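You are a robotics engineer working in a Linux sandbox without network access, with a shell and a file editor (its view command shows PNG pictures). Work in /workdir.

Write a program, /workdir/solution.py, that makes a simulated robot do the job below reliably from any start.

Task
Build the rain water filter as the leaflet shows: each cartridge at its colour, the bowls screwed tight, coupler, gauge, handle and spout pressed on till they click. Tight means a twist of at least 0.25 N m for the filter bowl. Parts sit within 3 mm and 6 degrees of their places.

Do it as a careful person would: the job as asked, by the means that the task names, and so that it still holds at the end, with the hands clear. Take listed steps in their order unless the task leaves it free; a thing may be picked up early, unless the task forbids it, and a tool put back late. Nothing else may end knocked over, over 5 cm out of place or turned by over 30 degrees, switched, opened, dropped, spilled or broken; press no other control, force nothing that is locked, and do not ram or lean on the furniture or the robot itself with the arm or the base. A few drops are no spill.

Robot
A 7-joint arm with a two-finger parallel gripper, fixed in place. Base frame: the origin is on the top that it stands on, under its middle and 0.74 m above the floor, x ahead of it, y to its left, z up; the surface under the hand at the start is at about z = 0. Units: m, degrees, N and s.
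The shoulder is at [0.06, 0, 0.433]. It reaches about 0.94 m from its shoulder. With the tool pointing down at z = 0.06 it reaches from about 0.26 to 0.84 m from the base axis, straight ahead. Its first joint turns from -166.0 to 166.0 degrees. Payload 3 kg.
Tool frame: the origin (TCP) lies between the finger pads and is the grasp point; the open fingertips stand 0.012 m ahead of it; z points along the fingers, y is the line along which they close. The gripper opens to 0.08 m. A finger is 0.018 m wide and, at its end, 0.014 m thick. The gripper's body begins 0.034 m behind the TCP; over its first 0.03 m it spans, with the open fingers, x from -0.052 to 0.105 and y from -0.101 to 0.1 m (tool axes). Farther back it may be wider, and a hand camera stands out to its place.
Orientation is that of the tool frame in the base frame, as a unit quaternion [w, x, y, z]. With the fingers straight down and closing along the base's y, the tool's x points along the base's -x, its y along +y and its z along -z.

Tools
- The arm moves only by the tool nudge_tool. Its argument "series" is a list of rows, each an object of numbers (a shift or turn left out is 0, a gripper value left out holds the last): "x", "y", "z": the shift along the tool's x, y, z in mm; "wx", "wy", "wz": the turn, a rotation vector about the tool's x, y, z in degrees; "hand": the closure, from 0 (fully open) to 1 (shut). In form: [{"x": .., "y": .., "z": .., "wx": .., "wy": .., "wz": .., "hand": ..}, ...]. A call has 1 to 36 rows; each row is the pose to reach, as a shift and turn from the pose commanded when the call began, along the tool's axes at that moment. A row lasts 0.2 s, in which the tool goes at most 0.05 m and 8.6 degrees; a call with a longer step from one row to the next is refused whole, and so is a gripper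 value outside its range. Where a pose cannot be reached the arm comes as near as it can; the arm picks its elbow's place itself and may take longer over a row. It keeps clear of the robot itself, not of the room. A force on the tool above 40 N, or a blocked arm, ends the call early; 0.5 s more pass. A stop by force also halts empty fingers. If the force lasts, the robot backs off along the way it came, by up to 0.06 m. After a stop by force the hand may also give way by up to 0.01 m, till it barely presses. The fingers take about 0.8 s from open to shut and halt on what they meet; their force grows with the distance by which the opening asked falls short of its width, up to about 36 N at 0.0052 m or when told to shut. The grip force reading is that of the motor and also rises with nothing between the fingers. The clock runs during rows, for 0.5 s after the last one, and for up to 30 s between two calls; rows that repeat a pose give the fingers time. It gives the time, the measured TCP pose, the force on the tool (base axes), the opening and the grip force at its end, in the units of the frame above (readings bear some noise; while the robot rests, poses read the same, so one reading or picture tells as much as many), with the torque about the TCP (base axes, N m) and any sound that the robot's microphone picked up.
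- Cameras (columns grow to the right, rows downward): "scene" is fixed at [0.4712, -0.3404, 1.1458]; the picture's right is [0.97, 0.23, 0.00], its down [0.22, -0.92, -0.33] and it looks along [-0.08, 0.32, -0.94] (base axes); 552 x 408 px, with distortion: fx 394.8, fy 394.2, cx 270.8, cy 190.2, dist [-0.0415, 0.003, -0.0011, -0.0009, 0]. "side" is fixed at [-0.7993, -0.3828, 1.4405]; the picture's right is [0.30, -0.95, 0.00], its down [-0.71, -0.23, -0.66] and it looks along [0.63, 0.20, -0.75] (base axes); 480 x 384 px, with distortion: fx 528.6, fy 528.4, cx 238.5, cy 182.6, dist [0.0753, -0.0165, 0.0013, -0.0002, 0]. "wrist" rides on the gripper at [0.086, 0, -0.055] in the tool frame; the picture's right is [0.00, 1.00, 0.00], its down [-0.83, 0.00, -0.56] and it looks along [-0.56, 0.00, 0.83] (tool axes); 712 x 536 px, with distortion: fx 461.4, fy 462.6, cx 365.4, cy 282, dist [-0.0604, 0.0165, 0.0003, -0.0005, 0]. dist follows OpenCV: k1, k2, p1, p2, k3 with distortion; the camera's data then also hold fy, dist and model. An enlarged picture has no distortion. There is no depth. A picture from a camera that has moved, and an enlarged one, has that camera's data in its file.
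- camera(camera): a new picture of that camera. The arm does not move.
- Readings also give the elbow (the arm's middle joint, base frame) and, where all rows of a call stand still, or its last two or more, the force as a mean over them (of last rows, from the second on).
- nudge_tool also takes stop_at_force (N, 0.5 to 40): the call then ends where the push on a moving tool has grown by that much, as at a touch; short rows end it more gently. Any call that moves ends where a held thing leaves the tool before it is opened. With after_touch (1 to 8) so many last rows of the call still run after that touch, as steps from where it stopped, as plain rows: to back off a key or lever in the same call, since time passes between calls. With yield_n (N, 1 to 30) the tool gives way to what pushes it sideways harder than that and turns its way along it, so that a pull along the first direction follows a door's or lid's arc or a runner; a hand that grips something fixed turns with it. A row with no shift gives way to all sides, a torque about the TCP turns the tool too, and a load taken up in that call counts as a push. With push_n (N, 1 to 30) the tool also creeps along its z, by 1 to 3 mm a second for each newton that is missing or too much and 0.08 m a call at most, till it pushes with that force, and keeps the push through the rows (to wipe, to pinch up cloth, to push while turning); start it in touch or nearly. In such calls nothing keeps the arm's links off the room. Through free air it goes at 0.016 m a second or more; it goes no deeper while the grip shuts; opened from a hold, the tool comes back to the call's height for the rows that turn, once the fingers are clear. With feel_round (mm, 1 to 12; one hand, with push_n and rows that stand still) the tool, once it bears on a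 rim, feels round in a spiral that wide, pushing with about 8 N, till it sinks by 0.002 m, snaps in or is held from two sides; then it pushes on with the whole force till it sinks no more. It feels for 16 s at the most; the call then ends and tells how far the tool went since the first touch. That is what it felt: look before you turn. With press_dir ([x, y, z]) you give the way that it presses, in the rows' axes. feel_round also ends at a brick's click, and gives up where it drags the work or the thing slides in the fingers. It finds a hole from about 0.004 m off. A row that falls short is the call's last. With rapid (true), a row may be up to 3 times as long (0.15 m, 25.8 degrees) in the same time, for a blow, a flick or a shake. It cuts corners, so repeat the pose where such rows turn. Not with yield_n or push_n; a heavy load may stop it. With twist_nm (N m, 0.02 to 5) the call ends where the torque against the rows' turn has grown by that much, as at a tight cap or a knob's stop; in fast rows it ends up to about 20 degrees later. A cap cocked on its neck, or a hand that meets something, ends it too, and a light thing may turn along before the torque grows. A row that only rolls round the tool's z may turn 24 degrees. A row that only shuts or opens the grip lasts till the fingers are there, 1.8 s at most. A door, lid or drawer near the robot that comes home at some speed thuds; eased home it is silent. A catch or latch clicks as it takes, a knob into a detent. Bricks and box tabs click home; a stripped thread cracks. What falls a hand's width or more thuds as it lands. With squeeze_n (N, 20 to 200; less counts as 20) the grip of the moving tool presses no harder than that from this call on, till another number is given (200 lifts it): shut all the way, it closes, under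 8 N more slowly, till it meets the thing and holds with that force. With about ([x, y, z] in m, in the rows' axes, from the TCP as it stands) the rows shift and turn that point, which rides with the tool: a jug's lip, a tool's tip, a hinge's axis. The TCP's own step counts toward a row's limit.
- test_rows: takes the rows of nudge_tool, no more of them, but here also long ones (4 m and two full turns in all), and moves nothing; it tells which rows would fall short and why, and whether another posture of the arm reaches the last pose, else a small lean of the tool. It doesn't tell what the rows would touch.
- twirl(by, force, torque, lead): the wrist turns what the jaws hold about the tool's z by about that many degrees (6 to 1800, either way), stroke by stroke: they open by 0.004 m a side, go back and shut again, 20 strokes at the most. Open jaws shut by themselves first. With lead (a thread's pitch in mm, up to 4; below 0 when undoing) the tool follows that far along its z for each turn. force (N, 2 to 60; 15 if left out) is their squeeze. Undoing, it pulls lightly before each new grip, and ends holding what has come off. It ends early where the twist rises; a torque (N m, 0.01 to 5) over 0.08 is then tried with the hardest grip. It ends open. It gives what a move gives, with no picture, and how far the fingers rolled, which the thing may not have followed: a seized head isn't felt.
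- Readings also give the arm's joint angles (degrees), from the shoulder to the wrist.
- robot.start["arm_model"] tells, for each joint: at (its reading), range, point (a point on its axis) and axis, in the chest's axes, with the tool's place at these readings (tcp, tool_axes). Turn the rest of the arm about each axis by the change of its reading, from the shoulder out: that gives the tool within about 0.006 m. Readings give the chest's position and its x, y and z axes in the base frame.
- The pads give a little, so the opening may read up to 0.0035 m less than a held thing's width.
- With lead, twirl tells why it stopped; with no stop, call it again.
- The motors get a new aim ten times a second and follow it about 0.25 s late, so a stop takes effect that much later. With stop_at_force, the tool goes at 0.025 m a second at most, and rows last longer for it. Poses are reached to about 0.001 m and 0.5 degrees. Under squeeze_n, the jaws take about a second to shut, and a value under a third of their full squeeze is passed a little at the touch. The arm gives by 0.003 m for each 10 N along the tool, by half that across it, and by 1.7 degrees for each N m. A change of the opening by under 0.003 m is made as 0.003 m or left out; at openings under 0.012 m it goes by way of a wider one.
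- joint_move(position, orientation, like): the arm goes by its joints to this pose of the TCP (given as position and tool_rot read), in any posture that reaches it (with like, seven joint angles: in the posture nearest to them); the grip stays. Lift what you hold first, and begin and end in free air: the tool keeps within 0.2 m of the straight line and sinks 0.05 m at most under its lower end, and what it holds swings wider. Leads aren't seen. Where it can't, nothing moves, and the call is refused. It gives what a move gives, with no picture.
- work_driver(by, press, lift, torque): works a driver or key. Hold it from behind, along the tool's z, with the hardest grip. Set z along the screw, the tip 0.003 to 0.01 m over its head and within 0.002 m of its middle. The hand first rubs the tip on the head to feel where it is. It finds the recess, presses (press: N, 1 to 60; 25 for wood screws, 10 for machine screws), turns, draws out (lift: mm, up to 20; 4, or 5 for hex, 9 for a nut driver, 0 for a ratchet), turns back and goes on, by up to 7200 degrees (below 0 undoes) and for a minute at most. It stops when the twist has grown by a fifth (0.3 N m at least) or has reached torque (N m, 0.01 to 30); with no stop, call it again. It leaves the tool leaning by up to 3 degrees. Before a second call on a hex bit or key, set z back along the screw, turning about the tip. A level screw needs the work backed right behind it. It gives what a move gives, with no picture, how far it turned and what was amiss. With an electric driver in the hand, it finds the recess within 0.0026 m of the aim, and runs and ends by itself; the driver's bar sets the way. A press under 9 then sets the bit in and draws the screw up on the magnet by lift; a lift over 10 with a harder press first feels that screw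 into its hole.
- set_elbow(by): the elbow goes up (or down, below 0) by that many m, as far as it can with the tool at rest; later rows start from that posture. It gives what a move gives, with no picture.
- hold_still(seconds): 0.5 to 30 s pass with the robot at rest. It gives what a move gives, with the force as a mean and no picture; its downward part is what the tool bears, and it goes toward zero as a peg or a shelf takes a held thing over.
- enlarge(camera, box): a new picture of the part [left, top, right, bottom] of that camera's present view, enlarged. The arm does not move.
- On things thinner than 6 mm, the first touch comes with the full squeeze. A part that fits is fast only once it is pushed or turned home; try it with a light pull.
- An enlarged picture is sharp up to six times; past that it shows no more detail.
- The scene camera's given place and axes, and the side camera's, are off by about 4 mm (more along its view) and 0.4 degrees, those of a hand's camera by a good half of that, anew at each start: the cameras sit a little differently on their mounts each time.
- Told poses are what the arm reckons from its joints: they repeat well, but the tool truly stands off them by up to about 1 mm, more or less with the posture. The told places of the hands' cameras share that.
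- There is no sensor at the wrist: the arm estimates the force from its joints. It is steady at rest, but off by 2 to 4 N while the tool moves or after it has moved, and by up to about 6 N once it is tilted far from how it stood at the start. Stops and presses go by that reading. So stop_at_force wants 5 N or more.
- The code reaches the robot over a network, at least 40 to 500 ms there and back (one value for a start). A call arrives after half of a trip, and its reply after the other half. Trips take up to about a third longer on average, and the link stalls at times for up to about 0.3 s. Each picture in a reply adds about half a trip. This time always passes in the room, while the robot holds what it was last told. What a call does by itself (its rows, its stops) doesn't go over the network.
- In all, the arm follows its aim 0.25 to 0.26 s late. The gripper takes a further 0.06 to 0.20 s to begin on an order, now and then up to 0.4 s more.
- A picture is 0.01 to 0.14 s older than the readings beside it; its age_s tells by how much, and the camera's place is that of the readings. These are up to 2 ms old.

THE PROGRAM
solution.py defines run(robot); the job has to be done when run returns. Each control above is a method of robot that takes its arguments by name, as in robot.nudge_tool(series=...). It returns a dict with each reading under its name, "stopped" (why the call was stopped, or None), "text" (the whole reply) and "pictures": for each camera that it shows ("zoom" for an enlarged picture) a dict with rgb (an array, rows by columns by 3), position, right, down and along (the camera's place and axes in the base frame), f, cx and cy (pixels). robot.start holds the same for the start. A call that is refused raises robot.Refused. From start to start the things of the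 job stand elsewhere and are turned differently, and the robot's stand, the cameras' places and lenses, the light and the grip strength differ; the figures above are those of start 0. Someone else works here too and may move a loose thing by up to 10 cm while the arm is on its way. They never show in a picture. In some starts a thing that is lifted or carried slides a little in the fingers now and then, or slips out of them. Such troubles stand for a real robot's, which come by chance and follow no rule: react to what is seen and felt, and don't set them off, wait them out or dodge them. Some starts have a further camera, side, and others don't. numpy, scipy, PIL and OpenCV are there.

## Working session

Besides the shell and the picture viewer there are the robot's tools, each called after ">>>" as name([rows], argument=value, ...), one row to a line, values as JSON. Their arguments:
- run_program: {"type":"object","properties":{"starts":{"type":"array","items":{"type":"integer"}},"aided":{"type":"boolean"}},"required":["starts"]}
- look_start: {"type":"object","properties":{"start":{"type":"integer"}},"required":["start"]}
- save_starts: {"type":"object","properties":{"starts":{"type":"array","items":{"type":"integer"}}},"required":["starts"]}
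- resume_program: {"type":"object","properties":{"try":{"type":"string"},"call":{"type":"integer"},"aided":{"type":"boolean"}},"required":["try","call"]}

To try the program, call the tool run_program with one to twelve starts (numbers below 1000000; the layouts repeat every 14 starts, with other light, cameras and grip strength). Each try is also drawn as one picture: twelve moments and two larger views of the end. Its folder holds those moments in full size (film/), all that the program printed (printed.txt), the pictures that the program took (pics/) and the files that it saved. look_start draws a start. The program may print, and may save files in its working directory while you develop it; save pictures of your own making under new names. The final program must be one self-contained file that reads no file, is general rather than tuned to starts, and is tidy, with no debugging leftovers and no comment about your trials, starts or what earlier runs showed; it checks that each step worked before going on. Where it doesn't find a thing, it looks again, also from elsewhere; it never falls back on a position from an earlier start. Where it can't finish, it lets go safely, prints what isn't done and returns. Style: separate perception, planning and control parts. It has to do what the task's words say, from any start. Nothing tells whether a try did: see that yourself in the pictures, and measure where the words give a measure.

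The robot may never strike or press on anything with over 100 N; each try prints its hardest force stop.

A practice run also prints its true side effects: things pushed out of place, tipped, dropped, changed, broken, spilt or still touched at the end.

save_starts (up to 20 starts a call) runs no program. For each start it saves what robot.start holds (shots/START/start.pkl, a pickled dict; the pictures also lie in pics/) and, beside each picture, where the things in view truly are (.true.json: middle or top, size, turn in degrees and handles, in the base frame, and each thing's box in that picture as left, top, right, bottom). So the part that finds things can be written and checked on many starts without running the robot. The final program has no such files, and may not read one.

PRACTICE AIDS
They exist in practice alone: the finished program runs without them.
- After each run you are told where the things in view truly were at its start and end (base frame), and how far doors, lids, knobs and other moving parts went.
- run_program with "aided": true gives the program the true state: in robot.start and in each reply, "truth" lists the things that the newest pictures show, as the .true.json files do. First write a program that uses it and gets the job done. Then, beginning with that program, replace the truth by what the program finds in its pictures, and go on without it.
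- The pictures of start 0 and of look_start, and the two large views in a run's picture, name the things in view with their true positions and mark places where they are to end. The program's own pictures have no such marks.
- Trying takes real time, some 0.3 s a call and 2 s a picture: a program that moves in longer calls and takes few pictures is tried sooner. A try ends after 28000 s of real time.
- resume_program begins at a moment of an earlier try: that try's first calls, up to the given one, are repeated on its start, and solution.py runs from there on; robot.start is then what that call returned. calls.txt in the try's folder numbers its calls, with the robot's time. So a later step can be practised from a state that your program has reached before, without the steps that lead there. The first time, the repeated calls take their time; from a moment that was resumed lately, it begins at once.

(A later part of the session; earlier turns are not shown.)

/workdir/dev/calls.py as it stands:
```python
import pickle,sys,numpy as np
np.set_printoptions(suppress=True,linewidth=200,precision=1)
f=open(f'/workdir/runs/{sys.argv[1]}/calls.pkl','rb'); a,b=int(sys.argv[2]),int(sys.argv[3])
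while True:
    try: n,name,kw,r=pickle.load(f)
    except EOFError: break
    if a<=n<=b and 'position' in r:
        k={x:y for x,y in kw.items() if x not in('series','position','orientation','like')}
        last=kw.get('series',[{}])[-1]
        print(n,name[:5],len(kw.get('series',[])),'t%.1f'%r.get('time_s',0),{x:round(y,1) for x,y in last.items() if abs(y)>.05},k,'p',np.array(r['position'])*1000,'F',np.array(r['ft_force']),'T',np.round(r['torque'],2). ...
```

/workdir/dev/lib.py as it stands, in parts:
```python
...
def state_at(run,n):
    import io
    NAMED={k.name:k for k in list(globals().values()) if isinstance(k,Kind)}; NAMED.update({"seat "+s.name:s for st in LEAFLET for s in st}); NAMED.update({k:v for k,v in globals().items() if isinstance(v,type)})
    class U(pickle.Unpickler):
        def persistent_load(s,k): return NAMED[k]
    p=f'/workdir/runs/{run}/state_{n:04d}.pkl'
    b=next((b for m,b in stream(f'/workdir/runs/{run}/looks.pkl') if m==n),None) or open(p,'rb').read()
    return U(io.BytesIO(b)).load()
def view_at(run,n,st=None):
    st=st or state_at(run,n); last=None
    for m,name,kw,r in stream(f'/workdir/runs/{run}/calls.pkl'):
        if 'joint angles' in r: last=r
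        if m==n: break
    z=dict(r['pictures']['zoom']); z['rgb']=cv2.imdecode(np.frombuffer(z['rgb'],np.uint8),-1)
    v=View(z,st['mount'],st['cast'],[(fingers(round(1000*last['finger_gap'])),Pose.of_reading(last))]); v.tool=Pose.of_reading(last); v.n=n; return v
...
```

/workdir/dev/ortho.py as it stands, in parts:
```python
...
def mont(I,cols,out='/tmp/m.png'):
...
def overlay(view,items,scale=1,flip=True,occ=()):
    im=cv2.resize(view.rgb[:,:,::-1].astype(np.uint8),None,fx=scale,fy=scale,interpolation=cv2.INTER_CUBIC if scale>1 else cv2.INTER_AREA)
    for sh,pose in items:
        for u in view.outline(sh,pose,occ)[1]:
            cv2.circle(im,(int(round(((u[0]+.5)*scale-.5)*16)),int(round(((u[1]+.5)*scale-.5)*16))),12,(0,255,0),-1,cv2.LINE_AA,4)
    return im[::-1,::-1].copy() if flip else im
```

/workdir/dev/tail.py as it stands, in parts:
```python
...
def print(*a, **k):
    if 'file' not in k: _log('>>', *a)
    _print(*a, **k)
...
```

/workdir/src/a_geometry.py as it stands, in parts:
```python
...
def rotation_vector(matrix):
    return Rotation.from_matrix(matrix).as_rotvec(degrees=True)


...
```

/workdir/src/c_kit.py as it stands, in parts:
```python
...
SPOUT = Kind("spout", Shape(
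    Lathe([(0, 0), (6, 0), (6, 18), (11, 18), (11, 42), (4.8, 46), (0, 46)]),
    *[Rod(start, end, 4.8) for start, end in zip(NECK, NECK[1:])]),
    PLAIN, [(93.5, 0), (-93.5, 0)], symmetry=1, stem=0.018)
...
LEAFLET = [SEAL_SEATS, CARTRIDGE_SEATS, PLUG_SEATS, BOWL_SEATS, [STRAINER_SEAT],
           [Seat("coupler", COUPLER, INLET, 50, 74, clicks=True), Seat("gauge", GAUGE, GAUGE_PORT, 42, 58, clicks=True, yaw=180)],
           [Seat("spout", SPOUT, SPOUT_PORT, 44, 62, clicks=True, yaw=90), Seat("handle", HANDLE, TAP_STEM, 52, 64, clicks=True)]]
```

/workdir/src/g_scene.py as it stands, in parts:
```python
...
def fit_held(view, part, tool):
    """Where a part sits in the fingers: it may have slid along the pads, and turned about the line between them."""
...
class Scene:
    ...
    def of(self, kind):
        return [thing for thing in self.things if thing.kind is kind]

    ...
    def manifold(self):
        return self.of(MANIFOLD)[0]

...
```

```bash
cd /workdir && cat > /tmp/v.py <<'E'
exec(open('/workdir/dev/lib.py').read())
r='028_start5'; I=[]
for n in (796,798,808,810,826):
    st=state_at(r,n); v=view_at(r,n,st); S=st['scene']; sp=S.of(SPOUT)[0]; place=S.manifold.pose@LEAFLET[6][0].pose
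    pose=fit_held(v,sp,v.tool).pose if n<820 else place
    im=overlay(v,[(SPOUT.shape,pose),S.manifold.body],1,True); I.append(im[60:480,130:560].copy()); print(n,(pose.p-place.p)*1000,rotation_vector(pose.R@place.R.T))
mont(I,3)
E
OMP_NUM_THREADS=1 python /tmp/v.py; python dev/calls.py 028_start5 797 825 60 | sed "s/nudge //; s/'stop_at_force'/g/" | cut -c1-230 | grep -v "^80[6-9]"
```

```text
796 [ 0.078   2.807  80.5862] [ 1.1244  0.2412 -0.6028]
798 [ 0.1137 -0.1583 25.4645] [-0.3431 -0.0917 -0.0453]
808 [-2.3353 -4.0458 80.3436] [-1.4092  1.0146  2.1896]
810 [ 0.2044  1.0951 25.7158] [ 0.097  -0.071   0.0288]
826 [0. 0. 0.] [0. 0. 0.]
797 9 t1801.0 {'x': -38.6, 'y': -0.5, 'z': 39.0, 'wx': 0.8, 'wy': -1.0} {g: 11.0} p [231.  -36.  200.9] F [-2.2 -1.5 -2.2] T [0.19, -0.13, 0.11] gap 8.8  
799 2 t1803.1 {'x': -0.3, 'y': -0.1, 'z': -0.1, 'wx': -0.1, 'wy': 0.3, 'wz': -0.1} {g: 11.0} p [231.5 -37.1 200.7] F [-2.2 -1.6 -2.5] T [0.28, -0.15, -0.14] gap 8.8  
800 29 t1805.5 {'x': -18.9, 'y': 0.7, 'z': 20.5, 'wx': 0.1, 'wy': -0.1} {g: 6.0} p [232.7 -37.2 195.9] F [-1.6 -1.1 -2.5] T [0.18, -0.17, 0.13] gap 8.8 stopped in row 8: the force on the tool changed by as much a 
801 3 t1806.9 {'x': -1.4, 'z': 1.4} {} p [232.5 -37.5 195.9] F [-1.8 -0.6  5.8] T [0.18, -0.04, 0.1] gap 8.8  
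802 2 t1808.0 {'x': -0.3, 'z': 0.6} {} p [232.4 -37.5 195.9] F [-1.8 -0.6  5.8] T [0.18, -0.01, 0.1] gap 8.8  
803 3 t1825.0 {} {'push_n': 24.0, 'feel_round': 4.0, 'press_dir': [-0.6992839211943117, 0.007457945253038806, 0.7148051319147829]} p [231.5 -35.9 195. ] F [-2.9 -2.9  5. ] T [-0.04, -0.31, 0.05] gap 8.8  
804 3 t1826.4 {'x': 0.6, 'y': -0.2, 'z': -1.4} {} p [231.7 -36.3 195.1] F [-2.9 -2.1 -0.6] T [0.19, -0.16, 0.1] gap 8.8  
805 7 t1829.9 {'x': 42.1, 'y': -0.7, 'z': -42.4, 'wx': 0.2, 'wy': -0.2, 'wz': 0.1} {g: 25.0} p [230.9 -36.1 255. ] F [-1.7 -1.9 -4. ] T [0.14, -0.05, 0.04] gap 8.8  
811 2 t1837.5 {'x': -0.4, 'y': -0.6, 'z': -0.3, 'wz': 0.1} {g: 11.0} p [231.7 -36.2 200.7] F [-2.2 -2.  -4. ] T [0.28, -0.07, 0.01] gap 8.8  
812 29 t1839.9 {'x': -19.3, 'y': -0.7, 'z': 20.0, 'wz': -0.1} {g: 6.0} p [231.5 -36.3 195.2] F [-1.5 -1.6 -3. ] T [0.42, -0.18, 0.15] gap 8.8 stopped in row 8: the force on the tool changed by as much a 
813 4 t1841.5 {'x': -1.1, 'z': 2.1} {} p [231.7 -35.9 195.2] F [-2.5 -2.1  5.4] T [0.22, -0.12, 0.01] gap 8.8  
814 2 t1842.6 {'x': -0.2, 'z': 0.3} {} p [231.7 -35.8 195.2] F [-2.5 -2.2  5.4] T [0.22, -0.1, 0.0] gap 8.8  
815 3 t1850.3 {} {'push_n': 24.0, 'feel_round': 4.0, 'press_dir': [-0.7011119083929794, -0.017736967606149012, 0.7128306193547613]} p [235.4 -35.1 175.2] F [-1.8 -2.1 -0.6] T [0.19, -0.23, -0.06] gap 8.8 stopped in row 3: it sank 
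816 4 t1851.9 {'x': -1.1, 'y': -0.1, 'z': 2.1} {} p [235.6 -35.3 175.2] F [-2.6 -1.7  7.1] T [0.26, -0.15, -0.04] gap 8.8  
817 4 t1853.4 {'x': -1.1, 'y': -0.1, 'z': 2.1} {} p [235.6 -35.  175.2] F [-3.5 -2.7 15.6] T [0.16, 0.01, -0.04] gap 8.8  
818 4 t1855.0 {'x': -1.1, 'y': -0.1, 'z': 2.1} {} p [235.3 -35.  175.2] F [-2.7 -2.7 23.7] T [0.12, -0.06, 0.11] gap 8.8  
819 2 t1856.2 {'x': -0.4, 'z': 0.7} {} p [235.4 -35.  175.2] F [-3.1 -2.8 28.4] T [0.08, -0.04, 0.11] gap 8.8  
820 2 t1857.3 {'x': -0.5, 'z': 1.0} {} p [235.5 -35.  175.2] F [-3.5 -2.8 32.6] T [0.13, 0.0, 0.11] gap 8.8  
821 2 t1858.5 {'z': 0.1} {} p [235.5 -35.  175.2] F [-3.4 -2.7 32.6] T [0.1, 0.0, 0.13] gap 8.8  
822 8 t1860.9 {'x': 3.4, 'z': -6.5} {} p [235.5 -35.4 175.2] F [-1.9 -1.6  7.4] T [0.24, 0.03, -0.04] gap 8.8  
823 4 t1862.4 {'x': 1.0, 'y': 0.1, 'z': -2.0} {} p [235.5 -35.4 175.2] F [-0.8 -2.1 -1.3] T [0.37, -0.07, -0.03] gap 8.8  
824 1 t1863.6 {'hand': 0.8} {} p [235.5 -35.3 175.7] F [-1.2 -1.8 -1.9] T [0.32, -0.14, -0.03] gap 18.8  
825 9 t1868.0 {'x': 56.6, 'y': 3.1, 'z': -55.7} {g: 25.0} p [235.  -35.3 255.3] F [-2.8 -2.2 -3.6] T [0.4, -0.12, -0.19] gap 18.8  
```

View /tmp/m.png

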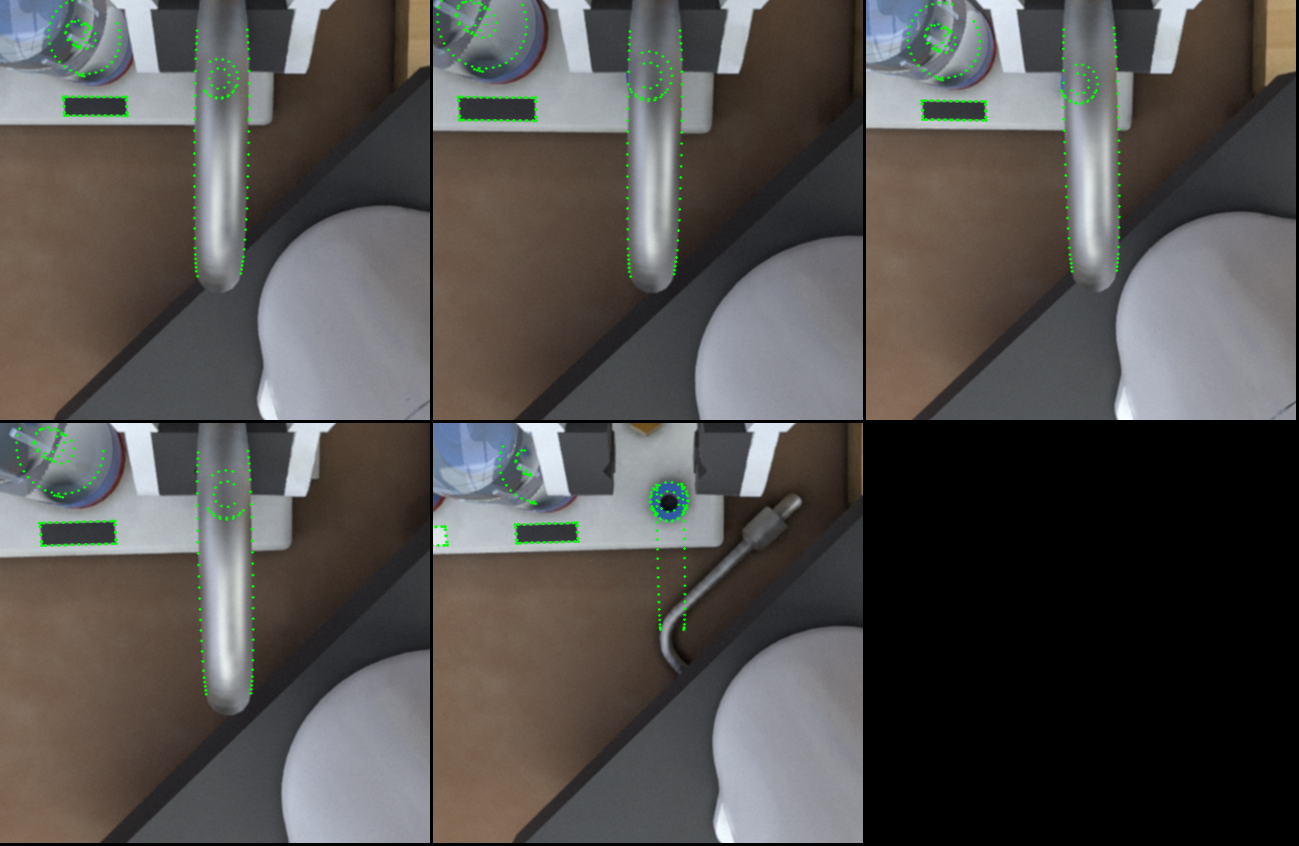

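```bash
cd /workdir && wc -l src/* && cat src/c_kit.py
```

```text
   220 src/a_geometry.py
   224 src/b_solids.py
   193 src/c_kit.py
   114 src/d_view.py
   136 src/e_fit.py
   184 src/f_find.py
   245 src/g_scene.py
   476 src/h_plan.py
   136 src/i_hand.py
   296 src/j_work.py
   276 src/k_job.py
  2500 total
# ======================================================================================
# The kit and the robot, as shapes (mm)
# ======================================================================================

def cylinder(radius, bottom, top, paint=PLAIN, at=(0, 0, 0)):
    return Lathe([(0, bottom), (radius, bottom), (radius, top), (0, top)], paint, at)


def tube(inner, outer, bottom, top, paint=PLAIN, at=(0, 0, 0), smooth=()):
    return Lathe([(inner, bottom), (outer, bottom), (outer, top), (inner, top)], paint, at, smooth)


def at_mm(place):
    return (1000 * place[0], 1000 * place[1], 0)


class Kind:
    """A sort of thing: its shape and the ways in which it can rest on a level top.

    A rest is a turn about x and then about y, the usual one first. The symmetry tells in how many
    turns about z the thing is the same. The stem is the length by which it sinks into a hole.
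    """

    def __init__(self, name, shape, paint, rests=((0, 0),), symmetry=24, stem=0.0, reversible=False):
        self.name, self.shape, self.paint, self.stem, self.reversible = name, shape, paint, stem, reversible
        self.twins = [Pose(R=turn(Z, 360 * k / symmetry)) for k in range(symmetry)]
        self.round = all(isinstance(solid, Lathe) for solid in shape.solids)
        outside = shape.points(shape.size / 20)
        rotations = [turn(Y, about_y) @ turn(X, about_x) for about_x, about_y in rests]
        self.rests = [Pose(-Z * (outside @ R[2]).min(), R) for R in rotations]

    def alike(self, pose):
        """The poses in which the thing is as good as at a given one."""
        return [pose @ twin for twin in self.twins]

    def nearest(self, pose, other):
        """The pose that is as good as a given one and turned the least from another."""
        if self.reversible and pose.axis @ other.axis < 0:
            pose = pose @ Pose().turned(turn(X, 180), self.shape.centre)
        if len(self.twins) > 4:
            return Pose(pose.p, turn_onto(other.axis, pose.axis) @ other.R)
        return min(self.alike(pose), key=lambda twin: twin.gap_to(other)[1])


class Thing:
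    """Something on the table, where it was last seen. A part that is built in is fixed."""

    def __init__(self, kind, pose, fixed=False):
        self.kind, self.pose, self.fixed = kind, pose, fixed
        self.shade = 0.0  # how bright it is, which tells the cartridges apart
        self.doubtful = False  # whether it wants a look from near by

    @property
    def centre(self):
        return self.pose(self.kind.shape.centre)

    @property
    def body(self):
        return self.kind.shape, self.pose


# The manifold's x runs to its inlet, its y to the side with the colour labels.
DECK, BOSS_TOP, SPIGOT_TOP = 0.040, 0.058, 0.076
BOSS_X = (0.095, 0.0, -0.095)
INLET, GAUGE_PORT = (0.180, -0.028), (0.180, 0.028)
TAP_STEM, SPOUT_PORT = (-0.168, -0.030), (-0.182, 0.026)
LABEL_Y = 0.0435
GREEN_ARC = 138.0  # where the green arc lies on the dial of the gauge
THREAD_PITCH = 0.003
TIGHT = 0.75  # N m: the twist that a bowl must have, and as much again as its reading may be off

BOSSES = [Lathe([(0, 40), (24, 40), (24, 56), (23, 58), (7.4, 58), (7.4, 72), (5.8, 76), (0, 76)],
                at=at_mm((x, 0)), smooth=(1, 2)) for x in BOSS_X]
LABELS = [Block((1000 * x - 22, 37, 39.9), (1000 * x + 22, 50, 40.1)) for x in BOSS_X]
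INLET_PIPE = Lathe([(6.5, 50), (10.55, 50), (10.55, 68.7), (9.4, 72), (6.5, 72)], BRASS, at_mm(INLET), (0, 2))
GAUGE_SOCKET = tube(5.5, 11, 40, 58, BLUE, at_mm(GAUGE_PORT), (0,))
SPOUT_SOCKET = tube(6.5, 12, 40, 62, BLUE, at_mm(SPOUT_PORT), (0,))
BLADE = Block((-172.5, -32.5, 51), (-163.5, -27.5, 64), BRASS, 0.7)
MANIFOLD = Kind("manifold", Shape(
    *BOSSES, *LABELS, INLET_PIPE, GAUGE_SOCKET, SPOUT_SOCKET, BLADE,
    unseen=[Block((-220, -55, 0), (220, 55, 39.7), rounding=4), Block((-242, -11, 0), (242, 11, 7)),
            cylinder(15, 40, 50, BRASS, at_mm(INLET)), cylinder(11, 40, 52, BRASS, at_mm(TAP_STEM))]),
    PLAIN, symmetry=1)

# A part's origin is the middle of its foot, its z its axis as it is built in.
SEAL = Kind("seal", Shape(tube(25.1, 29.7, 0, 4.5, RED)), RED)
CARTRIDGE = Kind("cartridge", Shape(tube(9, 18.8, 0, 90)), PLAIN, [(0, 0), (0, 90)], reversible=True)
PLUG = Kind("plug", Shape(
    Lathe([(0, 0), (6.5, 0), (8, 2), (8, 10), (17.5, 10), (17.5, 13), (7, 14), (7, 27), (6, 28), (0, 28)],
          BLUE, smooth=(2, 3))), BLUE, [(0, 0), (0, 41), (0, 127), (0, 180)], stem=0.010)
STRAINER = Kind("strainer", Shape(
    Lathe([(0, 0), (5, 0), (6, 2), (6, 10), (9.8, 10), (9.8, 12), (6.15, 12), (6.15, 26), (3.9, 28), (0, 28)],
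          smooth=(2, 3))), PLAIN, [(0, 0), (0, 65), (0, 104)], stem=0.010)
BOWL = Kind("bowl", Shape(
    tube(24.6, 29.3, 0, 17, BLUE, smooth=(3,)),
    Lathe([(24.6, 17), (28.2, 17), (28.2, 125), (22, 130), (0, 130), (0, 126), (24.6, 124)], GLASS,
          smooth=(0, 1, 3, 6))), GLASS, [(0, 0), (0, 90), (0, 180)])
COUPLER = Kind("coupler", Shape(
    Lathe([(11, 0), (15.9, 0), (15.9, 19), (14.7, 21), (14.7, 47), (7.45, 51), (6.2, 57), (7.45, 57), (6.2, 65),
           (7.45, 65), (5.8, 73), (0, 73), (0, 42), (11, 42)], GREEN, smooth=(0, 2, 3, 6, 8, 13))),
    GREEN, [(0, 0), (0, 90)])
GAUGE = Kind("gauge", Shape(
    Lathe([(0, 23), (20, 23), (20, 38), (17.7, 38), (0, 38)]),
    Lathe([(0, 0), (5, 0), (5, 16), (9, 16), (9, 23), (0, 23)], BRASS)),
    PLAIN, [(0, 57), (0, 90), (0, 180), (0, 0)], symmetry=1, stem=0.016)
HANDLE = Kind("handle", Shape(
    Block((-23, -4.4, 16), (23, 4.4, 32), BLUE, 2), Block((-10, -8, 0), (10, 8, 16.5), BLUE, 0.7)),
    BLUE, [(0, 0), (90, 0), (103, 0), (180, 0), (0, 51)], symmetry=2)
NECK = [(0, 0, 44), (0, 0, 125), (0.8, 0, 132), (4, 0, 139.5), (11, 0, 147), (20, 0, 151.3), (30, 0, 152.3),
        (40, 0, 151.3), (49, 0, 147), (56, 0, 139.5), (59.2, 0, 132), (60, 0, 125), (60, 0, 117)]
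SPOUT = Kind("spout", Shape(
    Lathe([(0, 0), (6, 0), (6, 18), (11, 18), (11, 42), (4.8, 46), (0, 46)]),
    *[Rod(start, end, 4.8) for start, end in zip(NECK, NECK[1:])]),
    PLAIN, [(93.5, 0), (-93.5, 0)], symmetry=1, stem=0.018)

PARTS = {BOWL: 3, SEAL: 3, COUPLER: 1, PLUG: 3, CARTRIDGE: 3, GAUGE: 1, HANDLE: 1, SPOUT: 1, STRAINER: 1}
# Where the fingers may pinch a part: the ends of the line between the pads, the width there,
# the turns about z of the closing direction (0 is along y), and a cost.
GRIPS = {
    CARTRIDGE: [((0, 0, 60), (0, 0, 90), 37.6, [0], 0.0), ((0, 0, 25), (0, 0, 60), 37.6, [0], 0.4)],
    PLUG: [((0, 0, 15), (0, 0, 28), 14, [0], 0.0), ((0, 0, 10), (0, 0, 13), 35, [0], 1.5)],
    STRAINER: [((0, 0, 13), (0, 0, 26), 12.3, [0], 0.0), ((0, 0, 10), (0, 0, 12), 19.6, [0], 2.5)],
    BOWL: [((0, 0, 97), (0, 0, 125), 58.6, [0], 0.0), ((0, 0, 50), (0, 0, 85), 58.6, [0], 0.0),
           ((0, 0, 2), (0, 0, 20), 58.6, [0], 0.5)],
    COUPLER: [((0, 0, 28), (0, 0, 47), 29.4, [0], 0.0), ((0, 0, 2), (0, 0, 19), 31.8, [0], 1.5)],
    GAUGE: [((0, 0, 24), (0, 0, 38), 40, range(0, 360, 15), 0.0)],
    HANDLE: [((x, 0, 18), (x, 0, 32), 8.8, [0], abs(x) / 10) for x in (0, -7, 7, -14, 14)]
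    + [((0, 0, 18), (0, 0, 32), 46, [90], 0.5)],
    SPOUT: [((0, 0, 120), (4, 0, 139.5), 9.6, [0, 180], 0.0), ((0, 0, 60), (0, 0, 100), 9.6, [0, 90, 180, 270], 0.3),
            ((0, 0, 22), (0, 0, 42), 22, [0, 90, 180, 270], 0.3)]}

# The furniture of the job: the table, the block of fittings, the seals' rack and the leaflet's board.
TABLE_TOP = np.array([(-1, -1, 0), (1, -1, 0), (1, 1, 0), (-1, 1, 0)]) * (0.725, 0.435, 0)
HOLDER_TOP, HOLDER_PITCH = 0.025, 0.062
HOLDER = Kind("block of fittings", Shape(Block((-93, -93, 0), (93, 93, 25), WOOD)), WOOD, symmetry=4)
RACK_TOP = 0.016
RACK = Kind("rack", Shape(Block((-140, -29, 0), (140, 29, 7), WOOD), Block((-141, -8, 7), (141, 8, 16), WOOD)),
            WOOD, symmetry=2)
BOARD = Kind("leaflet", Shape(
    Leaning(Block((-210, -2, 0), (210, 0, 300)), Pose((0, 0.097, 0.001), turn(X, 30))),
    unseen=[Block((-210, -97, 0), (210, 95, 2)), Leaning(Block((-128, -12, 0), (128, 0, 262)), Pose((0, -0.075, 0), turn(X, -5)))]),
    PLAIN, symmetry=1)

# The robot's stand in the base frame, its hand in the tool's frame, and balls round its links.
STAND = Kind("stand", Shape(
    Block((-190, -134, 0), (146, 215, 100)), cylinder(45, 100, 120, at=(-160, 165, 0)),
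    Block((-95, -95, 100), (60, 95, 200)), cylinder(62, 100, 500, at=(60, 0, 0)),
    Lathe([(0, 100), (85, 100), (75, 130), (62, 240), (0, 240)], at=(60, 0, 0))), PLAIN, symmetry=1)
POLE = np.array([-0.16, 0.165])
JAW_RANGE, FINGER_TIP = 0.08, 0.012
HAND = Shape(Block((-21, -102, -112), (21, 102, -34)), Block((-52, -17, -85), (-21, 17, -48)),
             Block((77, -15, -82), (110, 15, -50)), Rod((25, 0, -95), (85, 0, -72), 12),
             cylinder(44, -170, -108), Block((-28, -88, -150), (28, 0, -112)))
CAMERA = Pose((0.0856, 0.0, -0.0536), np.column_stack([Y, unit([-0.827, 0, -0.562]), unit([-0.562, 0, 0.827])]))
ARM_BALLS = [  # link, middle, radius
    (2, (0, 0, -80), 60), (2, (80, 40, 0), 65), (3, (0, 0, 40), 65), (3, (-80, 80, 0), 62),
    (4, (0, 0, -220), 60), (4, (0, 50, -170), 50), (4, (0, 80, -120), 36), (4, (0, 85, -70), 36),
    (4, (0, 70, 0), 58), (5, (0, 0, 0), 56), (5, (85, 30, 0), 54), (5, (85, -10, 0), 52)]
WRIST_BALLS = slice(5, None)
SELF_MARGIN = 0.012  # the arm keeps at least this far from itself


@functools.cache
def fingers(gap_mm):
    """The two fingers at an opening, in the tool's frame."""
    return Shape(*[Block((-width, side * (gap_mm / 2 + inner), back), (width, side * (gap_mm / 2 + outer), front))
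                   for side in (-1, 1) for width, inner, outer, back, front
                   in ((9, 0, 15, -6, 12), (11, 8, 19, -14, -6), (12, 10, 25, -34, -14))])


class Seat:
    """Where a part goes, in the manifold's frame.

    Heights are in mm: that of its foot when it is home, when it meets the seat's mouth, and when it is let go.
    The pushes (N) are tried in turn to set it.
    """

    def __init__(self, name, kind, place, home, mouth, let_go=None, pushes=(30.0, 36.0), clicks=False, yaw=0.0):
        self.name, self.kind, self.pushes, self.clicks = name, kind, pushes, clicks
        self.pose = Pose((*place, home / 1000), turn(Z, yaw))
        self.depth, self.proud = (mouth - home) / 1000, ((let_go or home) - home) / 1000


def on_bosses(kind, *heights, **more):
    return [Seat(f"{kind.name} {number}", kind, (x, 0), *heights, **more) for number, x in enumerate(BOSS_X, 1)]


SEAL_SEATS, CARTRIDGE_SEATS = on_bosses(SEAL, 40, 58, 58), on_bosses(CARTRIDGE, 58, 76, pushes=(12.0, 30.0))
PLUG_SEATS, BOWL_SEATS = on_bosses(PLUG, 138, 148), on_bosses(BOWL, 45, 58, 52, pushes=(8.0,))
STRAINER_SEAT = Seat("strainer", STRAINER, INLET, 62, 72)
LEAFLET = [SEAL_SEATS, CARTRIDGE_SEATS, PLUG_SEATS, BOWL_SEATS, [STRAINER_SEAT],
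           [Seat("coupler", COUPLER, INLET, 50, 74, clicks=True), Seat("gauge", GAUGE, GAUGE_PORT, 42, 58, clicks=True, yaw=180)],
           [Seat("spout", SPOUT, SPOUT_PORT, 44, 62, clicks=True, yaw=90), Seat("handle", HANDLE, TAP_STEM, 52, 64, clicks=True)]]
```

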